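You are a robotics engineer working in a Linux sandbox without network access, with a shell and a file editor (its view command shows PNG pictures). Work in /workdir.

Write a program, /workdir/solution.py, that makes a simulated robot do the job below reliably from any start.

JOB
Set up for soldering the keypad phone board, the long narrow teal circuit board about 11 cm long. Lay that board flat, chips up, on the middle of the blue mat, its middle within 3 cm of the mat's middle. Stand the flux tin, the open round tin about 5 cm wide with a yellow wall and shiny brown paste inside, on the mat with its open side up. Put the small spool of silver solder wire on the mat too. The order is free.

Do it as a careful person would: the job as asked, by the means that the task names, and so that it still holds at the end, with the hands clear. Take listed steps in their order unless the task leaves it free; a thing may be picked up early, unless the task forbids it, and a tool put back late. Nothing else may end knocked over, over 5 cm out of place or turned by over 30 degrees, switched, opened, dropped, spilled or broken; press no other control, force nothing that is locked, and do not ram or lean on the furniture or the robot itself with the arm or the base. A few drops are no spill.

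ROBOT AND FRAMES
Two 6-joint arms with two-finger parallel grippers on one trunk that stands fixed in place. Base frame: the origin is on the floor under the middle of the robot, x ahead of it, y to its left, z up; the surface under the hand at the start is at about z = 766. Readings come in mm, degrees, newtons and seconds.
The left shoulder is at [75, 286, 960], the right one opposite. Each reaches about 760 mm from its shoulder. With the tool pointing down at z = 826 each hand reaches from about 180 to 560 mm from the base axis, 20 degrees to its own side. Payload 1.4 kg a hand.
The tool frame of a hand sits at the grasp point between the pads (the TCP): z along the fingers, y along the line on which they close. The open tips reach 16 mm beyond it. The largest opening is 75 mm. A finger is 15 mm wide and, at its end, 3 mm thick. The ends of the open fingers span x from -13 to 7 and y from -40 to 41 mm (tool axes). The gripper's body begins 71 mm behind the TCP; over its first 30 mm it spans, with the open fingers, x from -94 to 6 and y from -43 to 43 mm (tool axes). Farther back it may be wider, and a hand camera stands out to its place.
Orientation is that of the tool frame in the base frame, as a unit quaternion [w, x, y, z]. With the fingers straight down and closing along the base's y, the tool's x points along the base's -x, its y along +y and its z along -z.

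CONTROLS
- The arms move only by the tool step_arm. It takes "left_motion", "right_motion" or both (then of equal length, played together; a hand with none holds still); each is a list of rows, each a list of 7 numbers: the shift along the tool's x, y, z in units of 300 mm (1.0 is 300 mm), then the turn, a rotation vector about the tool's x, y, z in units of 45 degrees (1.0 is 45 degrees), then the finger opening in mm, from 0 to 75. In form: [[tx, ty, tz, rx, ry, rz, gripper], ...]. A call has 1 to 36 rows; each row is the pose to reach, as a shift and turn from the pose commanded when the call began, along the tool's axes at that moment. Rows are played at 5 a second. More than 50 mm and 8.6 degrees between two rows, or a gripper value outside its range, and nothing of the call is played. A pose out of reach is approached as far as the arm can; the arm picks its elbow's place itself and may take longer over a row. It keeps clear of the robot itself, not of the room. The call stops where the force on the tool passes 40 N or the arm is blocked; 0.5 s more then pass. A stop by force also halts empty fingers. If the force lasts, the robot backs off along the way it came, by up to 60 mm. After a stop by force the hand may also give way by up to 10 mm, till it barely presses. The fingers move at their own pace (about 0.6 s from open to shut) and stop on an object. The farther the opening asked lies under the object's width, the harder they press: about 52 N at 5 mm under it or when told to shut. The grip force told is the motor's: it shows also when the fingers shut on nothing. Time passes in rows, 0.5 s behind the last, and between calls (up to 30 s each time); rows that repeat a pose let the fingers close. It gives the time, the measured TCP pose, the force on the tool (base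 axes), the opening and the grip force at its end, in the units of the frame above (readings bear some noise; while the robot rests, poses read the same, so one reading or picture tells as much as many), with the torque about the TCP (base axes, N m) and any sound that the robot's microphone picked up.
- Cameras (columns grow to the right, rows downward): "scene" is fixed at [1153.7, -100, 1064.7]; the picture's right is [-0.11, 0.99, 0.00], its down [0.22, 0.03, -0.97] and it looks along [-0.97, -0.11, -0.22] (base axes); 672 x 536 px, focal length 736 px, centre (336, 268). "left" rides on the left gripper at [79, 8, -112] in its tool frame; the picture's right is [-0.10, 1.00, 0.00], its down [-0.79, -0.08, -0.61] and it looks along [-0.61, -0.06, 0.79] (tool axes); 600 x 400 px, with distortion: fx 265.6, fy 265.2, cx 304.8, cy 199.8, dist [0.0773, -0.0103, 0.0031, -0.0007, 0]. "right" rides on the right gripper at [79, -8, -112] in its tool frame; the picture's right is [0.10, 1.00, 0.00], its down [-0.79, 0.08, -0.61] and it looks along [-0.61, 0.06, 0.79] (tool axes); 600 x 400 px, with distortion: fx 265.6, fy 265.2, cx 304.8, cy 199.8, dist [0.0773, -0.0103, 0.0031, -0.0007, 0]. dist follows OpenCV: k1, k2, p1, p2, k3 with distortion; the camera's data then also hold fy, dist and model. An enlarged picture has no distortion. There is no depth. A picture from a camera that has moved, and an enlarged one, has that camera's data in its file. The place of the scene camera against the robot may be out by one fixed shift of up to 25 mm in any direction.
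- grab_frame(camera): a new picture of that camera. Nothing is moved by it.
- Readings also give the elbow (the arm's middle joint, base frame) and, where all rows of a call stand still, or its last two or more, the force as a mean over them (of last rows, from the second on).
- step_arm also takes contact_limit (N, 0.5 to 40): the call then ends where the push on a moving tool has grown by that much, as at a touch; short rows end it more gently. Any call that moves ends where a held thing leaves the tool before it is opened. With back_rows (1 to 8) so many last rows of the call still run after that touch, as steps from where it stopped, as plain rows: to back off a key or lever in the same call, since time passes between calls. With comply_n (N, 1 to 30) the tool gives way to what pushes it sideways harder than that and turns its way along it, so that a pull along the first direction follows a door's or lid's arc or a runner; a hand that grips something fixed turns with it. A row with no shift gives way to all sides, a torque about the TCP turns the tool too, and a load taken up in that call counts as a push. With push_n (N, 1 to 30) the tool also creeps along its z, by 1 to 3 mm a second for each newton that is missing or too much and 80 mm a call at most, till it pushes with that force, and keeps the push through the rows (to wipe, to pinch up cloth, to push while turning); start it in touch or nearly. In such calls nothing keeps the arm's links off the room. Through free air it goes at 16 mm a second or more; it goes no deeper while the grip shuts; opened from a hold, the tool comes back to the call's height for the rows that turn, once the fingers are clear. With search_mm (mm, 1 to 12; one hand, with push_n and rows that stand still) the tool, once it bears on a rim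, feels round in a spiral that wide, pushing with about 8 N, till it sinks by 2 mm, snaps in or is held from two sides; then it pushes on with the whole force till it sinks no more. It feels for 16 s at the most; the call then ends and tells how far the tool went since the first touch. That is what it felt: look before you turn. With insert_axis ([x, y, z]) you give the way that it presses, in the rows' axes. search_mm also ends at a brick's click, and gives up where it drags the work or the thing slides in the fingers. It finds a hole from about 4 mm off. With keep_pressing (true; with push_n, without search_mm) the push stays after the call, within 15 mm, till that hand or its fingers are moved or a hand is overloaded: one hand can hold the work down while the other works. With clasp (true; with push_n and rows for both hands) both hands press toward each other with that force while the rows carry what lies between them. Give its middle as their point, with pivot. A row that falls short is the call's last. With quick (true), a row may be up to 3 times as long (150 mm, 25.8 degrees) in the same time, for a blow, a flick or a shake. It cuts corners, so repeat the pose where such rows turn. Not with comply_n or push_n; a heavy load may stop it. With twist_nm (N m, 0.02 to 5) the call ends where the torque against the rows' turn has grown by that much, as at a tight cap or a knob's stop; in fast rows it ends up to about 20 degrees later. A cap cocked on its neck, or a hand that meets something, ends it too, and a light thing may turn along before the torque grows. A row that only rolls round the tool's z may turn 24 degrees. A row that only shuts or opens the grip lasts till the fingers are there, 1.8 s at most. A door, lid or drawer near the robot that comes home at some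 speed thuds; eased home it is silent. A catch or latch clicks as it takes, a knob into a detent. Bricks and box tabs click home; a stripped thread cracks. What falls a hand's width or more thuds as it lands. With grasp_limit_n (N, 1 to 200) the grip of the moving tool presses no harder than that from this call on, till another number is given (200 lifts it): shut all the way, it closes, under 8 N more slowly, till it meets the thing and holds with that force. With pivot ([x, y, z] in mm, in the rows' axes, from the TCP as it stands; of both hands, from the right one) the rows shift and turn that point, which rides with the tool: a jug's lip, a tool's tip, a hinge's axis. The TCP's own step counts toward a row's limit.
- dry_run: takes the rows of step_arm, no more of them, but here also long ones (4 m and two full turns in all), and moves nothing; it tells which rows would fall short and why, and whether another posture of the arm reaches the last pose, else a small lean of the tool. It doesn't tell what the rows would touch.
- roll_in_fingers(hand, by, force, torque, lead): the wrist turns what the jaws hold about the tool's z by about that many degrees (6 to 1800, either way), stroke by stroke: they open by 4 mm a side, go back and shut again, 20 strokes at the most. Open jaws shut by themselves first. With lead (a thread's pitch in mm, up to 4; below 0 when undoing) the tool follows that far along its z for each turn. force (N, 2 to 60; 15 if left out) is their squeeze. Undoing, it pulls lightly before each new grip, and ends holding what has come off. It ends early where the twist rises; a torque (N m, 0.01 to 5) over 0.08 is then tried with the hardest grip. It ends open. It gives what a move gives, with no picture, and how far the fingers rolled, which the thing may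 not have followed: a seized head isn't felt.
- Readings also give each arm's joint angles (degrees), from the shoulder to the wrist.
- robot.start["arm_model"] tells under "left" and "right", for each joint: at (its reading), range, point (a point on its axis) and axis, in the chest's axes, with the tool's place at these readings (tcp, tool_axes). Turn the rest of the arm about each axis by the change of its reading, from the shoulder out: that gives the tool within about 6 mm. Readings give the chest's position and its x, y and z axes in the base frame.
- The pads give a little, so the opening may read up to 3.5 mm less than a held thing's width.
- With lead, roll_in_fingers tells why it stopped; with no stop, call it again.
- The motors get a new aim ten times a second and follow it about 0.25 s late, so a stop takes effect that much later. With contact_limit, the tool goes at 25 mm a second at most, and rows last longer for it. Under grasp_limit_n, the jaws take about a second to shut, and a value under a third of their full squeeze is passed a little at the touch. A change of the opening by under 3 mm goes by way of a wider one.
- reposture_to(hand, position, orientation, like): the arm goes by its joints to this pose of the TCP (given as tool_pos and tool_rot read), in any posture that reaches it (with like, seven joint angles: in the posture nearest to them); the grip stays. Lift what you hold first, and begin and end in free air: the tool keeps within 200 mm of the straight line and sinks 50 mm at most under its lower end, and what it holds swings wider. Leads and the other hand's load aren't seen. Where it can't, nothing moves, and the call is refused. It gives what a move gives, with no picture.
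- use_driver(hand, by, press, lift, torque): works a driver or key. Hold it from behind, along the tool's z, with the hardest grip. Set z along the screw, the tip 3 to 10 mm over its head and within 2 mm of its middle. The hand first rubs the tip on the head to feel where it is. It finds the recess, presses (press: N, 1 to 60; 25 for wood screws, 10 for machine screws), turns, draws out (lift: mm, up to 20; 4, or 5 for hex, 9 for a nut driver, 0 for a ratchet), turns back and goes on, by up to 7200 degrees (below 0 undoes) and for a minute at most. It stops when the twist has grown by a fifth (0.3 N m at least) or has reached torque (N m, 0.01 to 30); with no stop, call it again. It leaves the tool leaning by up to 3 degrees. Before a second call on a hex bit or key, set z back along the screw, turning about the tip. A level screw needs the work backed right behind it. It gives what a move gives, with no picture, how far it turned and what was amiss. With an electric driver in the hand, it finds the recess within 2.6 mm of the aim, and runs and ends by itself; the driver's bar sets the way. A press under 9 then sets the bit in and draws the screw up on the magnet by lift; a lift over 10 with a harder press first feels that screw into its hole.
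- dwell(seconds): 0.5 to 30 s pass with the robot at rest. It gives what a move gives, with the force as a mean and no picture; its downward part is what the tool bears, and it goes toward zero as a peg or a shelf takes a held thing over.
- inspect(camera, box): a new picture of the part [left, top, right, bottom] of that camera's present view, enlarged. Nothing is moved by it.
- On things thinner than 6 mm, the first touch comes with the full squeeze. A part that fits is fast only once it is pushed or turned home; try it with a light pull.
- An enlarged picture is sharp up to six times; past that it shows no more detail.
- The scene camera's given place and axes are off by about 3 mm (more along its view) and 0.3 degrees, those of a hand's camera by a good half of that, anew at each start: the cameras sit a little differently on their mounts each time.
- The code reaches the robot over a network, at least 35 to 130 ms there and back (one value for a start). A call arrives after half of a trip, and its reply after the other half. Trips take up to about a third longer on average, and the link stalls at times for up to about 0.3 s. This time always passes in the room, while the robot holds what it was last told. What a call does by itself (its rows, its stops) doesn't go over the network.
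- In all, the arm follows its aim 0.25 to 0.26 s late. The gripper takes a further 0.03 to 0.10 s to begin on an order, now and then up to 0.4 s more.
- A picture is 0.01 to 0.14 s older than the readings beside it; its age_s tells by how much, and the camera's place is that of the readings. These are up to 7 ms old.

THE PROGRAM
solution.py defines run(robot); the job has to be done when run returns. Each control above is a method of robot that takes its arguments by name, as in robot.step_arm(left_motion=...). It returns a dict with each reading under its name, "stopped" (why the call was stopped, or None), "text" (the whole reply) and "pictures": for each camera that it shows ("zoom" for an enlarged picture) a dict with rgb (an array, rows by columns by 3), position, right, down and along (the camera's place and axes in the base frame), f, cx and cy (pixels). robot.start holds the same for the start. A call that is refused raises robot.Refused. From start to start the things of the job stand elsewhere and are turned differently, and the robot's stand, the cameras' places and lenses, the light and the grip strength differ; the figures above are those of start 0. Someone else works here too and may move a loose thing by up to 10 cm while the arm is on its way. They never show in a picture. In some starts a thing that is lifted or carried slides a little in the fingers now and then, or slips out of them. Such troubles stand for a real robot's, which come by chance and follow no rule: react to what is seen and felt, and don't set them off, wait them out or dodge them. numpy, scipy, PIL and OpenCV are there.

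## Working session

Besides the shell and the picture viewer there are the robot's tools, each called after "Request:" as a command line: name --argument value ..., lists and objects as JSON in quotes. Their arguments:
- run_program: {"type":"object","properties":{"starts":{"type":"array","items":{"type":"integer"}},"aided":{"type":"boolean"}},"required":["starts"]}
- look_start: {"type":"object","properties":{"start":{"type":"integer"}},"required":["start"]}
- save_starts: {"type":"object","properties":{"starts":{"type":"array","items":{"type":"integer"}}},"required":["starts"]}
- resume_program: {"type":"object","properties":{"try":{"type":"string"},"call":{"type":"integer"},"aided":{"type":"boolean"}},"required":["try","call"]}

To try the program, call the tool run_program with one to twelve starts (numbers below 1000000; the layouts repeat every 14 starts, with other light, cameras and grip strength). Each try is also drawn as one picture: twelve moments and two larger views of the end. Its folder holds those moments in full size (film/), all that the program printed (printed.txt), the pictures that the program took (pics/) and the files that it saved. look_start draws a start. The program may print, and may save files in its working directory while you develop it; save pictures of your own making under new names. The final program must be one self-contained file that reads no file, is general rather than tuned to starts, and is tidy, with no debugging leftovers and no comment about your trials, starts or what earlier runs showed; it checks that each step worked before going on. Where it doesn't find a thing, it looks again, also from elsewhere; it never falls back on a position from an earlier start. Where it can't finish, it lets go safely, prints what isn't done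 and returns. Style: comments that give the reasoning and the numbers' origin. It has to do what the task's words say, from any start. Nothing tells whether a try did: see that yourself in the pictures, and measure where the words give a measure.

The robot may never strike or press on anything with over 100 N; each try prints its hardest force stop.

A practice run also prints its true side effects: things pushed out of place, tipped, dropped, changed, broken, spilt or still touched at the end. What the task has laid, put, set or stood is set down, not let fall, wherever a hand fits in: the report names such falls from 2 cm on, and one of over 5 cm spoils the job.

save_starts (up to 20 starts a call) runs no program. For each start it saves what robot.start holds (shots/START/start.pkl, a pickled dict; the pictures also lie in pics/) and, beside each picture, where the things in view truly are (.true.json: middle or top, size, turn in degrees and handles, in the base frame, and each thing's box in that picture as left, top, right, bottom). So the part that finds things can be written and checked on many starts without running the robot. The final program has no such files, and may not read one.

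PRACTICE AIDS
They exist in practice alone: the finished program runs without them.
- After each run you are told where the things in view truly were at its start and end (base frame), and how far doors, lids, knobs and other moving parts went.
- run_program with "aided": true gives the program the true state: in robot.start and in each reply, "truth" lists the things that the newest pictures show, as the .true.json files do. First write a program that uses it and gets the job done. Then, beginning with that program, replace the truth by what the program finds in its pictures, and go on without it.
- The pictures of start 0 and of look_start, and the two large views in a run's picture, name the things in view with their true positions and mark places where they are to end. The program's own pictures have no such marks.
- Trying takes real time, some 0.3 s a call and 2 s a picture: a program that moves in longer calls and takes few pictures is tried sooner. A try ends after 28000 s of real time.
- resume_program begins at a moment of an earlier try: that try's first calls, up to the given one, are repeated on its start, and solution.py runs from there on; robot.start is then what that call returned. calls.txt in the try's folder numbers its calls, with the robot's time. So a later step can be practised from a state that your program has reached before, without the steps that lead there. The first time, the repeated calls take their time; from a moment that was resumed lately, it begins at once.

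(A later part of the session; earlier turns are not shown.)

View /workdir/view/a.png

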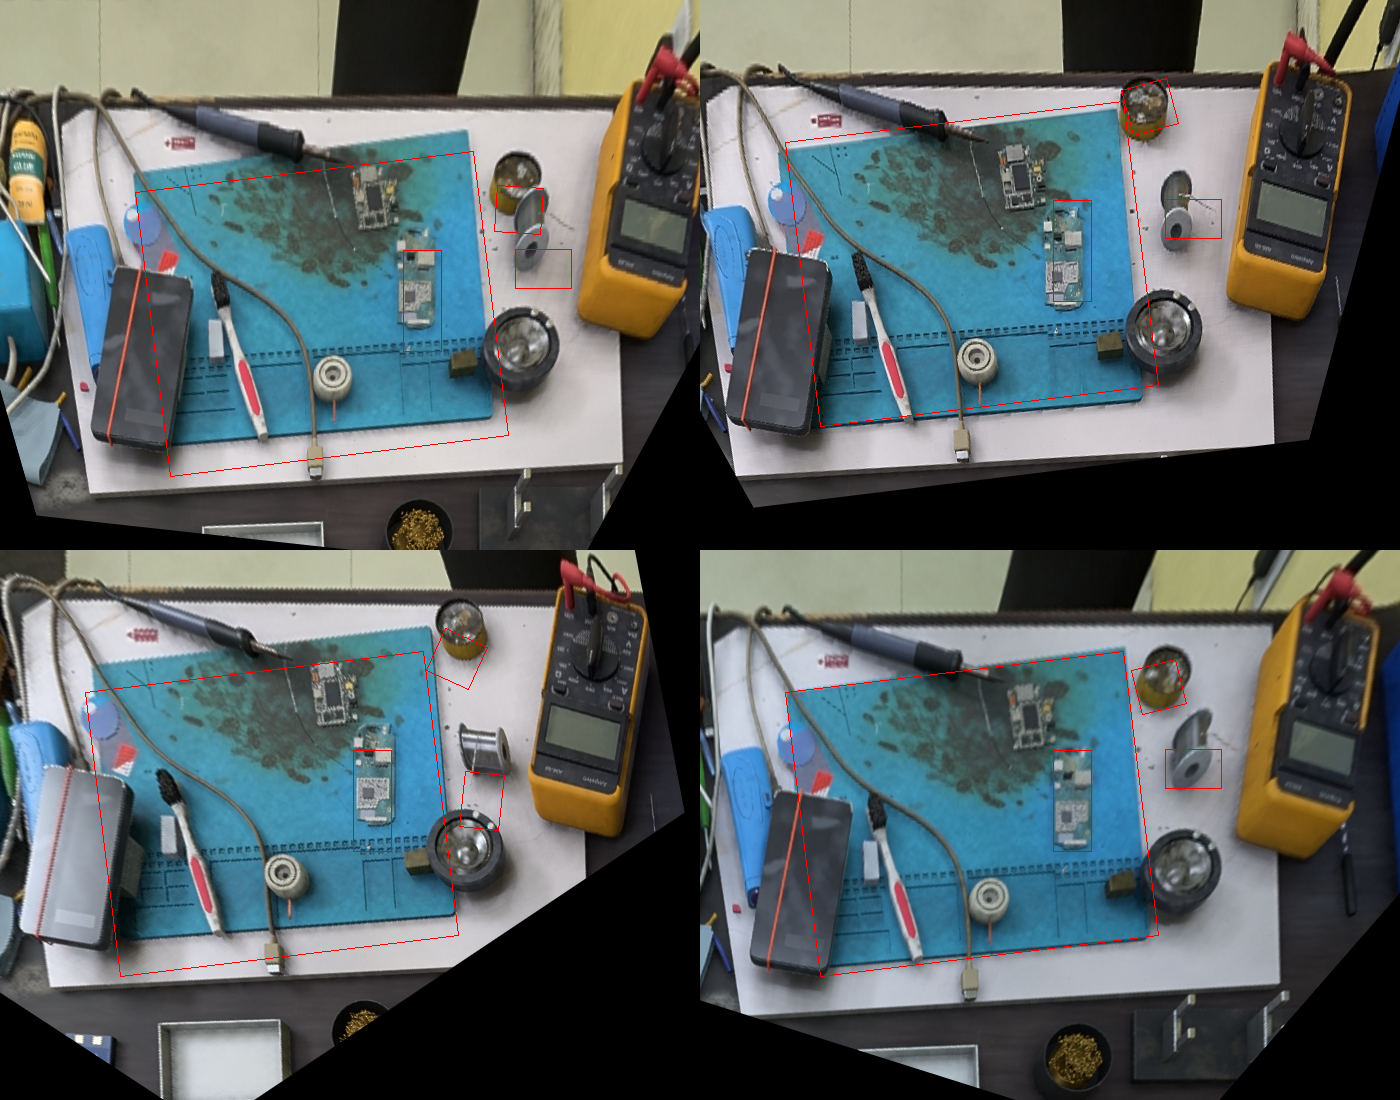

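```bash
cd /workdir; cat > dev/kin.py <<'E'
import numpy as np, cv2
from scipy.spatial.transform import Rotation
def turn(v): return cv2.Rodrigues(np.radians(np.asarray(v,float)))[0]
def turn_of(R): return Rotation.from_matrix(R).as_rotvec(degrees=True)
def q2R(q): return Rotation.from_quat([q[1],q[2],q[3],q[0]]).as_matrix()
def attitude(yaw,lean): return turn([0,0,yaw])@turn([0,-lean,0])@np.diag([-1.,1,-1])
class Kin:
    def __init__(s,start,side):
        m=start['arm_model'][side]
        A=np.array(start['chest axes']).T; o=np.array(start['chest position'])
        s.used=[i for i,a in enumerate(m['axis']) if np.any(a)]
        s.at=np.array(m['at'])[s.used]; s.range=np.array(m['range'])[s.used]
        s.pts=np.array(m['point'])[s.used]@A.T+o; s.axes=np.array(m['axis'])[s.used]@A.T
        s.tcp=A@m['tcp']+o; s.R=A@np.array(m['tool_axes']).T
    def fk(s,q):
        R=np.eye(3); t=np.zeros(3); P=[]; W=[]
        for a,p,d in zip(s.axes,s.pts,q-s.at):
            P.append(R@p+t); W.append(R@a)
            J=turn(a*d); t=t+R@(p-J@p); R=R@J
        return R@s.tcp+t,R@s.R,np.array(P),np.array(W)
    def ik(s,p,R,q=None):
        q=s.at.copy() if q is None else q.copy()
        for _ in range(40):
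            p0,R0,P,W=s.fk(q)
            e=np.r_[p-p0,200*cv2.Rodrigues(R@R0.T)[0].ravel()]
            if np.linalg.norm(e)<0.5: return q
            J=np.vstack([np.cross(W,p0-P).T,200*W.T])
            d=np.degrees(np.linalg.solve(J.T@J+25*np.eye(6),J.T@e))
            q=np.clip(q+d*min(1,25/np.abs(d).max()),s.range[:,0],s.range[:,1])
        return None
E
python3 - <<'E'
import sys; sys.path.insert(0,'/workdir/dev')
from kin import *
import pickle,time
d=pickle.load(open('/workdir/shots/0/start.pkl','rb'))
K=Kin(d,'right'); L=Kin(d,'left')
np.set_printoptions(precision=0,suppress=True)
print(K.ik(np.array([477.4,-169.6,924.3]),attitude(0,0)))
for p in [(190,300,1010),(170,300,1000),(200,100,1020),(210,120,1000)]: print(p,L.ik(np.array(p),attitude(0,0)))
t=time.time()
for p in [(419,143,782),(469,93,782),(419,43,782),(410,69,782),(501,-28,786),(514,-128,786),(451,22,786),(569,125,782),(501,-28,860),(469,93,860)]:
    print(p)
    for yaw in (0,45,90):
        for lean in range(0,50,5):
            q=K.ik(np.array(p,float),attitude(yaw,lean))
            if q is not None and q[2]>20: print('   ',yaw,lean,q); break
print(time.time()-t)
for r in (250,300,350,400,450):
  for lean in (-10,0,10,20):
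    zs=[z for z in range(860,1150,10) if K.ik(np.array([60+r,-300,z],float),attitude(0,lean)) is not None]
    print(r,lean,max(zs) if zs else None)
E
```

```text
[16. 53. 40. 87. 90. 16.]
(190, 300, 1010) [ -0. -21. 115.  86.  90.  -0.]
(170, 300, 1000) [  0. -26. 120.  86.  90.   0.]
(200, 100, 1020) [47.  0. 95. 85. 90. 47.]
(210, 120, 1000) [ 43.  -2. 102.  80.  90.  43.]
(419, 143, 782)
    0 25 [ 53.  80.  21.  64. 110.  51.]
    45 20 [51. 77. 26. 57. 92.  6.]
    90 25 [ 49.  72.  37.  52.  74. -38.]
(469, 93, 782)
    0 25 [ 46.  72.  36.  54. 108.  43.]
    45 20 [44. 74. 31. 54. 90. -1.]
    90 25 [ 42.  73.  34.  56.  72. -46.]
(419, 43, 782)
    0 0 [40. 77. 27. 76. 90. 40.]
    45 5 [44. 70. 39. 66. 90. -1.]
    90 0 [ 47.  75.  29.  75.  90. -43.]
(410, 69, 782)
    0 5 [44. 73. 33. 70. 93. 44.]
    45 10 [46. 66. 47. 57. 90.  1.]
    90 5 [ 49.  74.  32.  70.  87. -41.]
(501, -28, 786)
    0 10 [31. 70. 38. 63. 95. 30.]
    45 10 [ 32.  70.  38.  62.  88. -13.]
    90 5 [ 34.  78.  22.  77.  86. -56.]
(514, -128, 786)
    0 0 [19. 75. 30. 75. 90. 19.]
    45 0 [ 23.  74.  31.  75.  90. -22.]
    90 0 [ 25.  63.  52.  64.  90. -65.]
(451, 22, 786)
    0 5 [37. 73. 33. 70. 93. 37.]
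    45 5 [40. 77. 25. 73. 90. -5.]
    90 5 [ 42.  71.  37.  69.  86. -48.]
(569, 125, 782)
    45 45 [39. 76. 37. 22. 86. -4.]
(501, -28, 860)
    0 15 [32. 60. 40. 66. 98. 31.]
    45 15 [ 32.  59.  43.  64.  87. -13.]
    90 15 [ 32.  64.  33.  75.  77. -57.]
(469, 93, 860)
    0 30 [ 47.  64.  35.  59. 112.  43.]
    45 25 [44. 62. 39. 54. 89. -1.]
    90 30 [ 40.  65.  33.  61.  68. -45.]
1.0245096683502197
250 -10 990
250 0 1030
250 10 1070
250 20 1110
300 -10 970
300 0 1020
300 10 1060
300 20 1110
350 -10 940
350 0 1000
350 10 1050
350 20 1100
400 -10 890
400 0 960
400 10 1020
400 20 1080
450 -10 None
450 0 900
450 10 980
450 20 1050
```

```bash
cd /workdir; cp dev/kin.py solution.py; cat >> solution.py <<'E'
import pickle
LOG=[]
def run(robot):
    s=robot.start
    LOG.append(('start',s))
    T={t['name']:t for t in s['truth']}
    M=np.array(T['soldering mat']['centre'],float)
    K=Kin(s,'right')
    cmd={h:(np.array(s[h+'_tool_pos']),q2R(s[h+'_tool_rot'])) for h in('left','right')}
    last=[s]
    def move(h,p,R,g=75,**kw):
        p0,R0=cmd[h]; p=np.array(p,float)
        d=R0.T@(p-p0); w=turn_of(R0.T@R)
        n=int(max(np.linalg.norm(d)/25,np.linalg.norm(w)/6,1))+1
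        rows=[[*(d*k/n/300),*(w*k/n/45),g] for k in range(1,n+1)]
        rows+=[rows[-1]]*2
        r=robot.step_arm(**{h+'_motion':[[float(x) for x in a] for a in rows]},**kw)
        cmd[h]=(p,R)
        print('move',h,p,r['stopped'],[l for l in r['text'].split('\n') if not l.startswith(('left_','right_','chest','right joints','left joints'))])
        print('  err',np.round(np.array(r[h+'_tool_pos'])-p,1),np.round(turn_of(q2R(r[h+'_tool_rot'])@R.T),1),r[h+'_wrist_force'],r[h+'_joint angles'])
        last[0]=r; return r
    def grab(tag):
        r=robot.grab_frame(camera='right'); LOG.append((tag,last[0],r['pictures']['right']))
    def lean_for(p,yaw):
        for lean in range(0,50,5):
            q=K.ik(np.array(p,float),attitude(yaw,lean))
            if q is not None and q[2]>25 and q[3]<85: return attitude(yaw,lean)
    lp=cmd['left'][0]
    move('left',(lp[0]-20,lp[1],max(lp[2],1000)),attitude(0,0))
    move('left',(190,max(lp[1],120),1005),attitude(0,0))
    move('left',(180,300,1005),attitude(0,0))
    for dx,dy,z,yaw in [(-170,0,1000,0),(-130,-90,970,0),(-10,-70,920,0),(-10,70,910,0),(-130,140,950,20),(-60,190,900,30)]:
        p=(M[0]+dx,M[1]+dy,z)
        move('right',p,lean_for(p,yaw)); grab('survey')
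    for n,yaw,h in (('solder spool',90,60),('solder spool',0,50),('flux tin',45,50),('keypad phone board',0,60),('keypad phone board',0,30)):
        c=np.array(T[n]['centre'],float); c[2]+=h
        if n=='solder spool':
            a=np.radians(T[n]['yaw']); c[:2]+=13.5*np.array([np.cos(a),np.sin(a)])
        R=lean_for(c,yaw)
        up=cmd['right'][0].copy(); up[2]=max(up[2],c[2]); 
        move('right',c,R); grab(n)
    p=cmd['right'][0]
    cam=s['pictures']['scene']; d=p+[0,0,25]-cam['position']; z=d@cam['along']
    u=cam['cx']+cam['f']*(d@cam['right'])/z; v=cam['cy']+cam['f']*(d@cam['down'])/z
    w=cam['f']*90/z
    r=robot.inspect(camera='scene',box=[int(u-w),int(v-w*.8),int(u+w),int(v+w*.8)]); LOG.append(('zoom',last[0],r['pictures']['zoom']))
    move('right',*cmd['right'],g=45); grab('g45')
    move('right',*cmd['right'],g=0); grab('g0')
    r=robot.inspect(camera='scene',box=[int(u-w),int(v-w*.8),int(u+w),int(v+w*.8)]); LOG.append(('zoom',last[0],r['pictures']['zoom']))
    pickle.dump(LOG,open('log.pkl','wb'))
E
```

```text
(no output)
```

Request:
run_program --starts '[0,4,5,7]' --aided true

```text
start 0: the program ran to its end; ended at 31 s after 31 calls; force stops 0; side effects: none; picture: runs/003_start0/film.png
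truly, at the start (base frame, mm): keypad phone board middle [451.0, -78.0, 771.0], turned -90.0 degrees; soldering mat middle [464.0, -178.0, 768.0], turned -83.0 degrees; flux tin middle [354.0, 17.0, 772.0], turned -162.0 degrees; solder spool middle [419.0, 43.0, 781.0], turned -90.0 degrees; hot air wand middle [332.0, 181.0, 902.0], turned -96.0 degrees; red test plug middle [330.0, 132.0, 811.0], turned -99.0 degrees; black test plug middle [321.0, 142.0, 805.0], turned -99.0 degrees; sim holder middle [350.0, -126.0, 772.0], turned -83.0 degrees; soldering iron middle [317.0, -237.0, 776.0], turned -23.0 degrees; shield can middle [374.0, -134.0, 772.0], turned -83.0 degrees; phone main board middle [372.0, -117.0, 771.0], turned -83.0 degrees; meter range dial middle [374.0, 143.0, 802.0], turned to -0.0 degrees (shut -120.0, open 120.0); meter max button middle [408.0, 112.0, 802.0], slid to -0.0 (shut 0.0, open 2.0); iron temperature knob middle [301.0, 262.0, 849.0], turned to 0.0 degrees (shut -120.0, open 120.0); multimeter middle [407.0, 136.0, 781.0], turned -99.0 degrees; meter hold button middle [416.0, 163.0, 798.0], slid to -0.0 (shut 0.0, open 2.0)
truly, at the end (base frame, mm): keypad phone board middle [451.0, -78.0, 771.0], turned -90.0 degrees; soldering mat middle [464.0, -178.0, 768.0], turned -83.0 degrees; flux tin middle [354.0, 17.0, 772.0], turned -162.0 degrees; solder spool middle [419.0, 43.0, 781.0], turned -90.0 degrees; speaker driver middle [539.0, 17.0, 778.0], turned -90.0 degrees; brass heat sink middle [540.0, -34.0, 774.0], turned -90.0 degrees; tiny screw middle [521.0, -86.0, 771.0], turned -90.0 degrees; meter max button middle [408.0, 112.0, 802.0], slid to -0.0 (shut 0.0, open 2.0); multimeter middle [407.0, 136.0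, 781.0], turned -99.0 degrees; phone main board middle [372.0, -117.0, 771.0], turned -83.0 degrees; shield can middle [374.0, -134.0, 772.0], turned -83.0 degrees; meter range dial middle [374.0, 143.0, 802.0], turned to -0.0 degrees (shut -120.0, open 120.0); meter hold button middle [416.0, 163.0, 798.0], slid to -0.0 (shut 0.0, open 2.0); sim holder middle [350.0, -126.0, 772.0], turned -83.0 degrees; red test plug middle [330.0, 132.0, 811.0], turned -99.0 degrees; desoldering braid reel middle [567.0, -162.0, 775.0], turned -90.0 degrees
truly, parts that move: meter range dial turns from -120 (shut) to 120 (open) degrees: -0 at the start, -0 to -0 on the way, -0 at the end; meter max button slides from 0 (shut) to 2 (open) mm: -0 at the start, -0 to -0 on the way, -0 at the end; iron temperature knob turns from -120 (shut) to 120 (open) degrees: 0 at the start, 0 to 0 on the way, 0 at the end; meter hold button slides from 0 (shut) to 2 (open) mm: -0 at the start, -0 to -0 on the way, -0 at the end; iron switch slides from 0 (shut) to 12 (open) mm: -0 at the start, -0 to -0 on the way, -0 at the end; air flow knob turns from -120 (shut) to 120 (open) degrees: -120 at the start, -120 to -120 on the way, -120 at the end; hot air switch slides from 0 (shut) to 12 (open) mm: -0 at the start, -0 to -0 on the way, -0 at the end; uv torch button slides from 0 (shut) to 2 (open) mm: -0 at the start, -0 to -0 on the way, -0 at the end
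-0.2 -0.2] [2.4, -2.2, 2.0] [46.2, -4.0, 0.0, 102.7, 81.3, 90.3, 46.0]
move left [ 180.  300. 1005.] None ['time: 5.5']
  err [2.3 0.7 0.3] [ 0.7 -0.6  0.3] [2.6, -1.1, 1.1] [0.4, -23.4, 0.0, 117.1, 85.6, 90.7, 0.7]
move right [ 294. -178. 1000.] None ['time: 6.9']
  err [ 1.1  1.8 -3. ] [0.1 0.5 0. ] [1.4, 1.2, -0.5] [23.8, 7.7, 0.0, 92.6, 80.1, 89.7, 23.8]
move right [ 334. -268.  970.] None ['time: 9.0']
  err [-0.4 -0.6  3.5] [ 0.  -0.2 -0.3] [-0.9, 0.5, 0.7] [5.6, 10.1, 0.0, 95.0, 74.7, 90.0, 6.0]
move right [ 454. -248.  920.] None ['time: 11.2']
  err [-0.2 -1.9  4.1] [ 0.  -0.5  0. ] [-5.5, -0.8, -2.0] [6.5, 39.0, 0.0, 64.9, 75.6, 90.0, 6.5]
move right [ 454. -108.  910.] None ['time: 13.5']
  err [-1.1 -0.2  3.4] [ 0.5 -0.3  0.2] [-6.4, -4.4, -1.9] [23.6, 50.5, 0.0, 47.4, 81.5, 89.7, 23.4]
move right [334. -38. 950.] None ['time: 15.7']
  err [ 1.4  1.  -3.4] [ 0.2 -0.1 -0.3] [3.1, 4.4, 1.0] [41.2, 34.3, 0.0, 67.4, 78.1, 89.9, 21.5]
move right [404.  12. 900.] None ['time: 17.6']
  err [-1.3 -2.2  3.5] [ 0.2  0.1 -0.2] [-5.8, -5.3, -0.4] [41.4, 54.2, 0.0, 42.3, 78.6, 90.8, 11.5]
move right [419.   29.5 841. ] None ['time: 20.9']
  err [2.5 1.  6.1] [ 0.3 -0.5 -0.5] [0.8, 0.6, 1.0] [46.0, 70.7, 0.0, 23.8, 84.9, 90.2, -43.5]
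move right [419.   29.5 831. ] None ['time: 22.1', 'right hand out of reach, approached as far as the arm can: row 3 (row 3: joint 4 at its end (1 is at the shoulder); short by 1.0 mm and 6.0 degrees)']
  err [-1.4  0.7 12.3] [ 0.  -0.6 78.6] [-2.2, -3.9, 0.5] [45.6, 73.7, 0.0, 18.6, 87.1, 90.1, -33.0]
move right [354.  17. 822.] None ['time: 24.8']
  err [ 57.  -59.2  -0.8] [-0.4  1.6 77.8] [-2.7, -1.3, -1.6] [42.1, 45.6, 0.0, 77.4, 58.4, 90.2, -80.5]
move right [451. -78. 831.] None ['time: 26.2', 'right hand out of reach, approached as far as the arm can: row 4 (row 4: joint 4 at its end (1 is at the shoulder); short by 7.0 mm and 2.0 degrees)']
  err [15.2 74.6  4.8] [-1.000e-01  1.000e-01  1.026e+02] [-0.7, 0.6, 0.2] [40.6, 74.4, 0.0, 19.1, 86.6, 90.2, -62.0]
move right [451. -78. 801.] None ['time: 27.7']
  err [19.8 77.7 14.1] [ -0.5  -2.  102.5] [-10.7, -7.6, -0.6] [40.6, 69.9, 0.0, 32.8, 75.5, 90.2, -62.0]
move right [451. -78. 801.] None ['time: 29.4']
  err [20.3 77.  14. ] [ -0.7  -2.1 102.3] [-4.6, -2.9, 1.4] [40.4, 69.6, 0.0, 33.3, 75.2, 90.2, -62.0]
move right [451. -78. 801.] None ['time: 31.1']
  err [18.1 75.2  9.2] [-1.000e-01 -9.000e-01  1.025e+02] [-4.6, -4.2, 0.0] [40.4, 70.9, 0.0, 31.9, 76.4, 90.0, -62.1]

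start 4: the program ran to its end; ended at 37 s after 31 calls; force stops 0; side effects: none; picture: runs/003_start4/film.png
truly, at the start (base frame, mm): keypad phone board middle [451.0, -28.0, 771.0], turned -90.0 degrees; soldering mat middle [464.0, -128.0, 768.0], turned -83.0 degrees; flux tin middle [351.0, 55.0, 772.0], turned 133.0 degrees; solder spool middle [419.0, 93.0, 781.0], turned -90.0 degrees; hot air wand middle [332.0, 231.0, 902.0], turned -96.0 degrees; red test plug middle [331.0, 182.0, 811.0], turned -99.0 degrees; black test plug middle [321.0, 192.0, 805.0], turned -99.0 degrees; meter range dial middle [374.0, 193.0, 802.0], turned to -0.0 degrees (shut -120.0, open 120.0); meter max button middle [408.0, 162.0, 802.0], slid to -0.0 (shut 0.0, open 2.0); soldering iron middle [317.0, -187.0, 776.0], turned -23.0 degrees; sim holder middle [350.0, -76.0, 772.0], turned -83.0 degrees; shield can middle [374.0, -84.0, 772.0], turned -83.0 degrees; phone main board middle [372.0, -67.0, 771.0], turned -83.0 degrees; multimeter middle [407.0, 186.0, 781.0], turned -99.0 degrees; meter hold button middle [416.0, 213.0, 798.0], slid to -0.0 (shut 0.0, open 2.0); iron temperature knob middle [301.0, 312.0, 849.0], turned to 0.0 degrees (shut -120.0, open 120.0)
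truly, at the end (base frame, mm): keypad phone board middle [451.0, -28.0, 771.0], turned -90.0 degrees; soldering mat middle [464.0, -128.0, 768.0], turned -83.0 degrees; flux tin middle [351.0, 55.0, 772.0], turned 133.0 degrees; solder spool middle [419.0, 93.0, 781.0], turned -90.0 degrees; tiny screw middle [521.0, -36.0, 771.0], turned -90.0 degrees; phone main board middle [372.0, -67.0, 771.0], turned -83.0 degrees; shield can middle [374.0, -84.0, 772.0], turned -83.0 degrees; brass heat sink middle [540.0, 16.0, 774.0], turned -90.0 degrees; sim holder middle [350.0, -76.0, 772.0], turned -83.0 degrees; desoldering braid reel middle [567.0, -112.0, 775.0], turned -90.0 degrees; speaker driver middle [539.0, 67.0, 778.0], turned -90.0 degrees; cleaning toothbrush middle [535.0, -204.0, 777.0], turned -73.0 degrees; hot air wand middle [332.0, 231.0, 902.0], turned -96.0 degrees; iron temperature knob middle [301.0, 312.0, 849.0], turned to 0.0 degrees (shut -120.0, open 120.0); meter max button middle [408.0, 162.0, 802.0], slid to -0.0 (shut 0.0, open 2.0); air flow knob middle [298.0, 362.0, 849.0], turned to -120.0 degrees (shut -120.0, open 120.0)
truly, parts that move: meter range dial turns from -120 (shut) to 120 (open) degrees: -0 at the start, -0 to -0 on the way, -0 at the end; meter max button slides from 0 (shut) to 2 (open) mm: -0 at the start, -0 to -0 on the way, -0 at the end; meter hold button slides from 0 (shut) to 2 (open) mm: -0 at the start, -0 to -0 on the way, -0 at the end; iron temperature knob turns from -120 (shut) to 120 (open) degrees: 0 at the start, 0 to 0 on the way, 0 at the end; air flow knob turns from -120 (shut) to 120 (open) degrees: -120 at the start, -120 to -120 on the way, -120 at the end; iron switch slides from 0 (shut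) to 12 (open) mm: -0 at the start, -0 to -0 on the way, -0 at the end; hot air switch slides from 0 (shut) to 12 (open) mm: -0 at the start, -0 to -0 on the way, -0 at the end; uv torch button slides from 0 (shut) to 2 (open) mm: -0 at the start, -0 to -0 on the way, -0 at the end
move left [ 291.7  123.6 1000. ] None ['time: 1.6']
  err [ 0.3  2.4 -3.4] [0.5 0.6 0. ] [-0.8, 1.0, -2.8] [32.3, 12.7, 0.0, 86.8, 81.3, 90.1, 32.3]
move left [ 190.   123.6 1005. ] None ['time: 3.6']
  err [ 2.5 -1.2 -1.3] [0.  0.1 0. ] [2.5, -1.1, 0.8] [45.2, -4.5, 0.0, 103.5, 81.0, 89.9, 45.1]
move left [ 180.  300. 1005.] None ['time: 6.2']
  err [3.1 0.7 0.4] [ 0.6 -0.1  0. ] [1.0, -1.4, 1.3] [0.4, -22.7, 0.0, 116.8, 85.8, 90.6, 0.3]
move right [ 294. -128. 1000.] None ['time: 7.8']
  err [ 0.8 -1.  -4. ] [-0.6  0.3  0.1] [-0.4, -0.6, -2.1] [31.7, 12.7, 0.0, 86.9, 81.0, 90.3, 31.6]
move right [ 334. -218.  970.] None ['time: 9.9']
  err [ 1.7 -1.3  2.9] [-0.3 -0.9 -0.1] [0.5, -0.3, 0.8] [14.4, 11.9, 0.0, 92.9, 74.5, 90.6, 14.5]
move right [ 454. -198.  920.] None ['time: 12.2']
  err [-0.7  0.3  2.5] [-0.3 -0.9 -0.1] [-6.6, -0.5, -0.6] [13.3, 41.1, 0.0, 61.7, 76.4, 90.6, 13.4]
move right [454. -58. 910.] None ['time: 14.5']
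  err [0.4 1.1 1.8] [ 0.7 -0.5  0.4] [-5.5, -3.3, -1.6] [29.8, 52.7, 0.0, 43.0, 79.2, 92.1, 29.4]
move right [334.  12. 950.] None ['time: 16.8']
  err [ 1.2  0.6 -5.2] [-0.3  0.6 -0.3] [2.4, 2.2, 0.9] [46.7, 39.6, 0.0, 58.6, 78.0, 92.0, 26.9]
move right [404.  62. 900.] None ['time: 18.7']
  err [-1.7 -0.3  6. ] [ 0.5 -0.1 -0.1] [-6.0, -5.5, -1.3] [46.5, 51.3, 0.0, 46.8, 67.0, 94.0, 16.3]
move right [419.   79.5 841. ] None ['time: 22.0']
  err [ 0.3 -0.3  5. ] [ 0.2 -0.8 -0.6] [-6.8, -5.5, -0.2] [46.6, 61.8, 0.0, 40.6, 65.8, 80.3, -41.9]
move right [419.   79.5 831. ] None ['time: 26.4']
  err [-0.2  1.4  4.3] [ 0.4 -0.1  0.2] [-5.1, -5.9, 0.4] [46.6, 63.1, 0.0, 40.6, 65.4, 100.5, 45.5]
move right [351.  55. 822.] None ['time: 29.1']
  err [ 1.6 -2.4 -2.7] [-0.6  0.2 -0.3] [2.0, 1.6, 0.3] [49.9, 62.1, 0.0, 47.1, 71.4, 90.2, 5.2]
move right [451. -28. 831.] None ['time: 31.8']
  err [-0.4  0.8  4.7] [ 0.3 -0.6  0.2] [-7.3, -5.2, -0.5] [32.1, 64.4, 0.0, 38.9, 76.0, 90.0, 31.8]
move right [451. -28. 801.] None ['time: 33.3']
  err [0.8 1.2 6. ] [ 0.3 -0.6  0.2] [1.4, 1.5, 1.2] [32.1, 65.5, 0.0, 43.3, 70.5, 90.0, 31.8]
move right [451. -28. 801.] None ['time: 35.1']
  err [-0.5  0.8  4.1] [ 0.2 -0.5  0.1] [-6.6, -3.8, -0.2] [32.2, 65.4, 0.0, 43.8, 70.3, 90.1, 32.0]
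move right [451. -28. 801.] None ['time: 36.8']
  err [0.  1.4 4.4] [ 0.2 -0.5  0.1] [-6.4, -3.3, 0.3] [32.2, 65.8, 0.0, 43.1, 70.7, 90.1, 32.0]

start 5: the program ran to its end; ended at 36 s after 31 calls; force stops 0; side effects: none; picture: runs/003_start5/film.png
truly, at the start (base frame, mm): keypad phone board middle [501.0, -28.0, 771.0], turned -90.0 degrees; soldering mat middle [514.0, -128.0, 768.0], turned -83.0 degrees; flux tin middle [375.0, 81.0, 772.0], turned 171.0 degrees; solder spool middle [452.0, 92.0, 781.0], turned -173.0 degrees; hot air wand middle [382.0, 231.0, 902.0], turned -96.0 degrees; red test plug middle [381.0, 182.0, 811.0], turned -99.0 degrees; black test plug middle [371.0, 192.0, 805.0], turned -99.0 degrees; sim holder middle [400.0, -76.0, 772.0], turned -83.0 degrees; soldering iron middle [367.0, -187.0, 776.0], turned -23.0 degrees; shield can middle [424.0, -84.0, 772.0], turned -83.0 degrees; phone main board middle [422.0, -68.0, 771.0], turned -83.0 degrees; meter range dial middle [424.0, 193.0, 802.0], turned to -0.0 degrees (shut -120.0, open 120.0); iron temperature knob middle [351.0, 312.0, 849.0], turned to 0.0 degrees (shut -120.0, open 120.0); meter max button middle [458.0, 162.0, 802.0], slid to -0.0 (shut 0.0, open 2.0); meter hold button middle [466.0, 213.0, 798.0], slid to -0.0 (shut 0.0, open 2.0); multimeter middle [457.0, 186.0, 781.0], turned -99.0 degrees
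truly, at the end (base frame, mm): keypad phone board middle [501.0, -28.0, 771.0], turned -90.0 degrees; soldering mat middle [514.0, -128.0, 768.0], turned -83.0 degrees; flux tin middle [375.0, 81.0, 772.0], turned 171.0 degrees; solder spool middle [452.0, 92.0, 781.0], turned -173.0 degrees; tiny screw middle [571.0, -36.0, 771.0], turned -90.0 degrees; phone main board middle [422.0, -68.0, 771.0], turned -83.0 degrees; brass heat sink middle [590.0, 16.0, 774.0], turned -90.0 degrees; shield can middle [424.0, -84.0, 772.0], turned -83.0 degrees; sim holder middle [400.0, -76.0, 772.0], turned -83.0 degrees; speaker driver middle [589.0, 67.0, 778.0], turned -90.0 degrees; desoldering braid reel middle [617.0, -112.0, 775.0], turned -90.0 degrees; meter max button middle [458.0, 162.0, 802.0], slid to -0.0 (shut 0.0, open 2.0); cleaning toothbrush middle [585.0, -204.0, 777.0], turned -73.0 degrees; brown usb plug middle [680.0, -129.0, 770.0], turned -88.0 degrees; multimeter middle [457.0, 186.0, 781.0], turned -99.0 degrees; contact eraser middle [566.0, -227.0, 773.0], turned -90.0 degrees
truly, parts that move: meter range dial turns from -120 (shut) to 120 (open) degrees: -0 at the start, -0 to -0 on the way, -0 at the end; iron temperature knob turns from -120 (shut) to 120 (open) degrees: 0 at the start, 0 to 0 on the way, 0 at the end; meter max button slides from 0 (shut) to 2 (open) mm: -0 at the start, -0 to -0 on the way, -0 at the end; meter hold button slides from 0 (shut) to 2 (open) mm: -0 at the start, -0 to -0 on the way, -0 at the end; iron switch slides from 0 (shut) to 12 (open) mm: -0 at the start, -0 to -0 on the way, -0 at the end; air flow knob turns from -120 (shut) to 120 (open) degrees: -120 at the start, -120 to -120 on the way, -120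 at the end; hot air temperature knob turns from -120 (shut) to 120 (open) degrees: -120 at the start, -120 to -120 on the way, -120 at the end; hot air switch slides from 0 (shut) to 12 (open) mm: -0 at the start, -0 to -0 on the way, -0 at the end
move left [ 289.5  128.  1010.2] None ['time: 1.4']
  err [ 1.8  2.6 -1.8] [ 0.3  0.3 -0.2] [4.7, -1.9, 1.6] [31.7, 12.1, 0.0, 84.7, 83.7, 90.1, 31.5]
move left [ 190.  128. 1005.] None ['time: 3.2']
  err [ 0.7  1.4 -0.1] [ 0.3  0.3 -0.2] [2.0, -2.8, 1.6] [44.3, -5.5, 0.0, 104.2, 81.7, 90.0, 44.1]
move left [ 180.  300. 1005.] None ['time: 5.5']
  err [2.  0.7 1.1] [ 0.5 -0.2 -0.1] [2.5, -1.3, 1.3] [0.1, -23.1, 0.0, 116.9, 86.0, 90.4, 0.1]
move right [ 344. -128. 1000.] None ['time: 6.9']
  err [-1.8  1.1  1.5] [ 0.3 -0.3  0.1] [-4.2, -1.0, -1.6] [27.9, 21.9, 0.0, 73.4, 84.3, 89.9, 27.8]
move right [ 384. -218.  970.] None ['time: 8.9']
  err [-0.8  0.6  4.3] [ 0.1 -0.8  0. ] [-0.6, 1.0, 1.1] [12.7, 22.6, 0.0, 78.6, 78.1, 90.1, 12.7]
move right [ 504. -198.  920.] None ['time: 11.2']
  err [-2.3  2.4  4.9] [ 0.5 -0.2  0. ] [-6.0, -1.0, -0.6] [12.4, 51.6, 0.0, 42.1, 81.2, 90.8, 12.4]
move right [504. -58. 910.] None ['time: 13.5']
  err [-0.9 -0.6  4.5] [ 0.3 -0.2  0. ] [-6.2, -3.8, -2.1] [28.6, 55.8, 0.0, 36.5, 74.0, 96.9, 27.8]
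move right [384.  12. 950.] None ['time: 15.8']
  err [ 1.4 -0.2 -7.8] [-0.9  0.4 -0.4] [3.0, 3.7, 0.5] [43.2, 45.2, 0.0, 49.4, 77.2, 94.3, 23.2]
move right [454.  62. 900.] None ['time: 17.8']
  err [-2.7  0.1  4.3] [ 0.1  0.  -0.1] [-9.7, -9.5, -2.2] [43.1, 58.7, 0.0, 34.1, 67.7, 94.4, 12.5]
move right [438.60062695  90.35476386 841.        ] None ['time: 21.1']
  err [ 2.7 -1.6  7.3] [ 0.5 -0.7 -0.6] [-3.9, -4.5, 0.1] [44.4, 65.4, 0.0, 33.6, 65.7, 76.2, -43.3]
move right [438.60062695  90.35476386 831.        ] None ['time: 25.4']
  err [ 1.3 -0.6  5.5] [ 0.6 -0.2 -0. ] [3.0, 2.4, 1.1] [46.8, 66.2, 0.0, 34.6, 64.7, 104.2, 45.1]
move right [375.  81. 822.] None ['time: 28.1']
  err [ 2.5 -1.   5.3] [ 0.2 -0.7 -0.4] [-3.3, -4.6, 0.4] [50.0, 67.1, 0.0, 34.9, 72.4, 90.9, 5.4]
move right [501. -28. 831.] None ['time: 30.8']
  err [-0.7  1.2  0.4] [0.4 0.  0.5] [1.1, 0.2, 1.0] [30.9, 69.5, 0.0, 28.9, 72.7, 94.8, 30.1]
move right [501. -28. 801.] None ['time: 32.2']
  err [1.2 1.9 6.2] [ 0.7 -0.4  0.3] [1.9, 0.9, 0.8] [30.9, 68.7, 0.0, 35.9, 65.9, 94.8, 30.2]
move right [501. -28. 801.] None ['time: 34.4']
  err [0.6 1.4 5.5] [ 0.3 -0.3  0.3] [-4.2, -1.3, 0.8] [30.9, 69.1, 0.0, 35.4, 66.4, 95.0, 30.3]
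move right [501. -28. 801.] None ['time: 36.2']
  err [1.4 1.5 5.3] [ 0.4 -0.6  0.3] [0.6, 0.5, 0.7] [30.9, 69.0, 0.0, 35.6, 66.2, 94.9, 30.3]

start 7: the program ran to its end; ended at 38 s after 31 calls; force stops 0; side effects: none; picture: runs/003_start7/film.png
truly, at the start (base frame, mm): keypad phone board middle [451.0, 22.0, 771.0], turned -90.0 degrees; soldering mat middle [464.0, -78.0, 768.0], turned -83.0 degrees; flux tin middle [333.0, 106.0, 772.0], turned 137.0 degrees; solder spool middle [419.0, 143.0, 781.0], turned -90.0 degrees; hot air wand middle [332.0, 281.0, 902.0], turned -96.0 degrees; red test plug middle [330.0, 232.0, 811.0], turned -99.0 degrees; meter max button middle [408.0, 212.0, 802.0], slid to -0.0 (shut 0.0, open 2.0); black test plug middle [321.0, 242.0, 805.0], turned -99.0 degrees; steel spudger middle [448.0, -359.0, 804.0], turned 121.0 degrees; meter range dial middle [374.0, 243.0, 802.0], turned to -0.0 degrees (shut -120.0, open 120.0); uv torch button middle [470.0, -277.0, 786.0], slid to -0.0 (shut 0.0, open 2.0); gold usb plug middle [426.0, -367.0, 780.0], turned -85.0 degrees; round opening pick middle [395.0, -250.0, 770.0], turned -90.0 degrees; red backing film middle [415.0, -240.0, 770.0], turned -90.0 degrees; brown usb-c plug middle [445.0, -268.0, 769.0], turned -76.0 degrees; multimeter middle [407.0, 236.0, 781.0], turned -99.0 degrees
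truly, at the end (base frame, mm): keypad phone board middle [451.0, 22.0, 771.0], turned -90.0 degrees; soldering mat middle [464.0, -78.0, 768.0], turned -83.0 degrees; flux tin middle [333.0, 106.0, 772.0], turned 137.0 degrees; solder spool middle [419.0, 143.0, 781.0], turned -90.0 degrees; tiny screw middle [521.0, 14.0, 771.0], turned -90.0 degrees; phone main board middle [372.0, -17.0, 771.0], turned -83.0 degrees; shield can middle [374.0, -34.0, 772.0], turned -83.0 degrees; brass heat sink middle [540.0, 66.0, 774.0], turned -90.0 degrees; sim holder middle [350.0, -26.0, 772.0], turned -83.0 degrees; speaker driver middle [539.0, 117.0, 778.0], turned -90.0 degrees; desoldering braid reel middle [567.0, -62.0, 775.0], turned -90.0 degrees; hot air wand middle [332.0, 281.0, 902.0], turned -96.0 degrees; meter max button middle [408.0, 212.0, 802.0], slid to -0.0 (shut 0.0, open 2.0); cleaning toothbrush middle [535.0, -154.0, 777.0], turned -73.0 degrees; iron temperature knob middle [301.0, 363.0, 849.0], turned to 0.0 degrees (shut -120.0, open 120.0); brown usb plug middle [630.0, -79.0, 770.0], turned -88.0 degrees
truly, parts that move: meter max button slides from 0 (shut) to 2 (open) mm: -0 at the start, -0 to -0 on the way, -0 at the end; meter range dial turns from -120 (shut) to 120 (open) degrees: -0 at the start, -0 to -0 on the way, -0 at the end; uv torch button slides from 0 (shut) to 2 (open) mm: -0 at the start, -0 to -0 on the way, -0 at the end; iron temperature knob turns from -120 (shut) to 120 (open) degrees: 0 at the start, 0 to 0 on the way, 0 at the end; iron switch slides from 0 (shut) to 12 (open) mm: -0 at the start, -0 to -0 on the way, -0 at the end; meter hold button slides from 0 (shut) to 2 (open) mm: -0 at the start, -0 to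 -0 on the way, -0 at the end; hot air switch slides from 0 (shut) to 12 (open) mm: -0 at the start, -0 to -0 on the way, -0 at the end
move left [ 336.3  165.8 1000. ] None ['time: 1.6']
  err [ 0.8  0.3 -4.8] [0.  0.7 0.1] [0.3, 1.1, -2.3] [22.5, 17.5, 0.0, 80.9, 82.2, 89.8, 22.6]
move left [ 190.   165.8 1005. ] None ['time: 3.8']
  err [ 2.6 -0.3  0.5] [-0.5  0.1  0. ] [2.7, -0.1, 1.0] [37.0, -10.9, 0.0, 108.6, 82.0, 89.6, 37.0]
move left [ 180.  300. 1005.] None ['time: 5.9']
  err [1.9 0.4 0.8] [ 0.2 -0.5  0.1] [1.4, -1.1, 0.5] [0.0, -23.2, 0.0, 117.0, 85.8, 90.2, 0.2]
move right [ 294.  -78. 1000.] None ['time: 8.9']
  err [-1.1 -0.7  1.7] [0.6 0.1 0.3] [-2.4, -3.3, -2.7] [38.4, 18.3, 0.0, 78.4, 83.0, 89.5, 38.2]
move right [ 334. -168.  970.] None ['time: 10.9']
  err [-0.5  2.9 -0.4] [ 0.1  0.5 -0.1] [3.2, 1.7, 1.0] [22.9, 16.3, 0.0, 88.3, 75.7, 89.7, 22.9]
move right [ 454. -148.  920.] None ['time: 13.2']
  err [-2.   3.3  2.3] [ 0.5 -0.5  0. ] [-6.2, -1.4, -1.0] [19.5, 45.7, 0.0, 53.9, 79.8, 89.8, 19.5]
move right [454.  -8. 910.] None ['time: 15.4']
  err [-1.6  1.3  3.1] [0.9 0.  0.4] [-5.3, -4.9, -1.2] [35.5, 57.6, 0.0, 33.2, 80.4, 95.1, 34.8]
move right [334.  62. 950.] None ['time: 17.7']
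  err [ 0.2 -0.1 -6.3] [-0.3  0.2 -0.3] [3.4, 5.4, 1.4] [51.9, 45.5, 0.0, 48.3, 78.0, 95.3, 31.7]
move right [404. 112. 900.] None ['time: 19.6']
  err [-3.6  1.8  5.2] [ 0.6  0.1 -0.1] [-5.1, -4.5, -1.2] [51.0, 60.7, 0.0, 29.8, 70.3, 96.6, 20.1]
move right [419.  129.5 841. ] None ['time: 22.9']
  err [-1.   2.3  5.8] [ 0.4 -0.4  0.1] [-5.8, -4.8, 0.6] [48.3, 65.1, 0.0, 35.3, 59.8, 73.7, -39.1]
move right [419.  129.5 831. ] None ['time: 27.1']
  err [ 1.  -0.3  5.4] [ 0.7 -0.3  0.1] [-3.1, -4.8, -0.2] [52.4, 68.9, 0.0, 30.0, 64.4, 109.3, 49.5]
move right [333. 106. 822.] None ['time: 30.0']
  err [ 2.6 -1.1 -3.5] [-0.1 -0.1 -0.7] [1.1, 1.6, -0.2] [55.1, 65.5, 0.0, 40.0, 69.6, 91.1, 10.8]
move right [451.  22. 831.] None ['time: 32.6']
  err [-0.8  2.   4.5] [0.3 0.  0.7] [-7.2, -6.6, -1.0] [38.6, 63.0, 0.0, 40.7, 68.2, 95.9, 37.6]
move right [451.  22. 801.] None ['time: 34.1']
  err [-0.5  1.1  3.8] [ 0.  -0.6  0. ] [-6.4, -4.4, -0.6] [37.7, 71.6, 0.0, 31.0, 73.0, 93.4, 37.6]
move right [451.  22. 801.] None ['time: 35.8']
  err [-1.   0.7  2.9] [ 0.  -0.3  0. ] [-5.9, -3.3, 0.6] [37.7, 71.8, 0.0, 30.7, 73.2, 93.3, 37.5]
move right [451.  22. 801.] None ['time: 37.4']
  err [-0.8  1.1  2.4] [ 0.2 -0.3 -0.1] [-0.8, -0.6, 1.9] [37.6, 71.8, 0.0, 30.9, 72.9, 93.1, 37.5]
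```

```bash
cd /workdir; python3 - <<'E'
import pickle,cv2,numpy as np
L=pickle.load(open('runs/003_start4/log.pkl','rb'))
Z=[e[2]['rgb'][:,:,::-1] for e in L if e[0]=='zoom']
G=[e[2]['rgb'][:,:,::-1] for e in L if e[0] in('g45','g0')]
G=[cv2.copyMakeBorder(g,0,0,0,72,0) for g in G]
im=np.vstack([np.hstack(Z),np.hstack(G)])
cv2.imwrite('view/a.png',(255*(im/255.)**0.7).astype('u1'))
E
```

```text
(no output)
```

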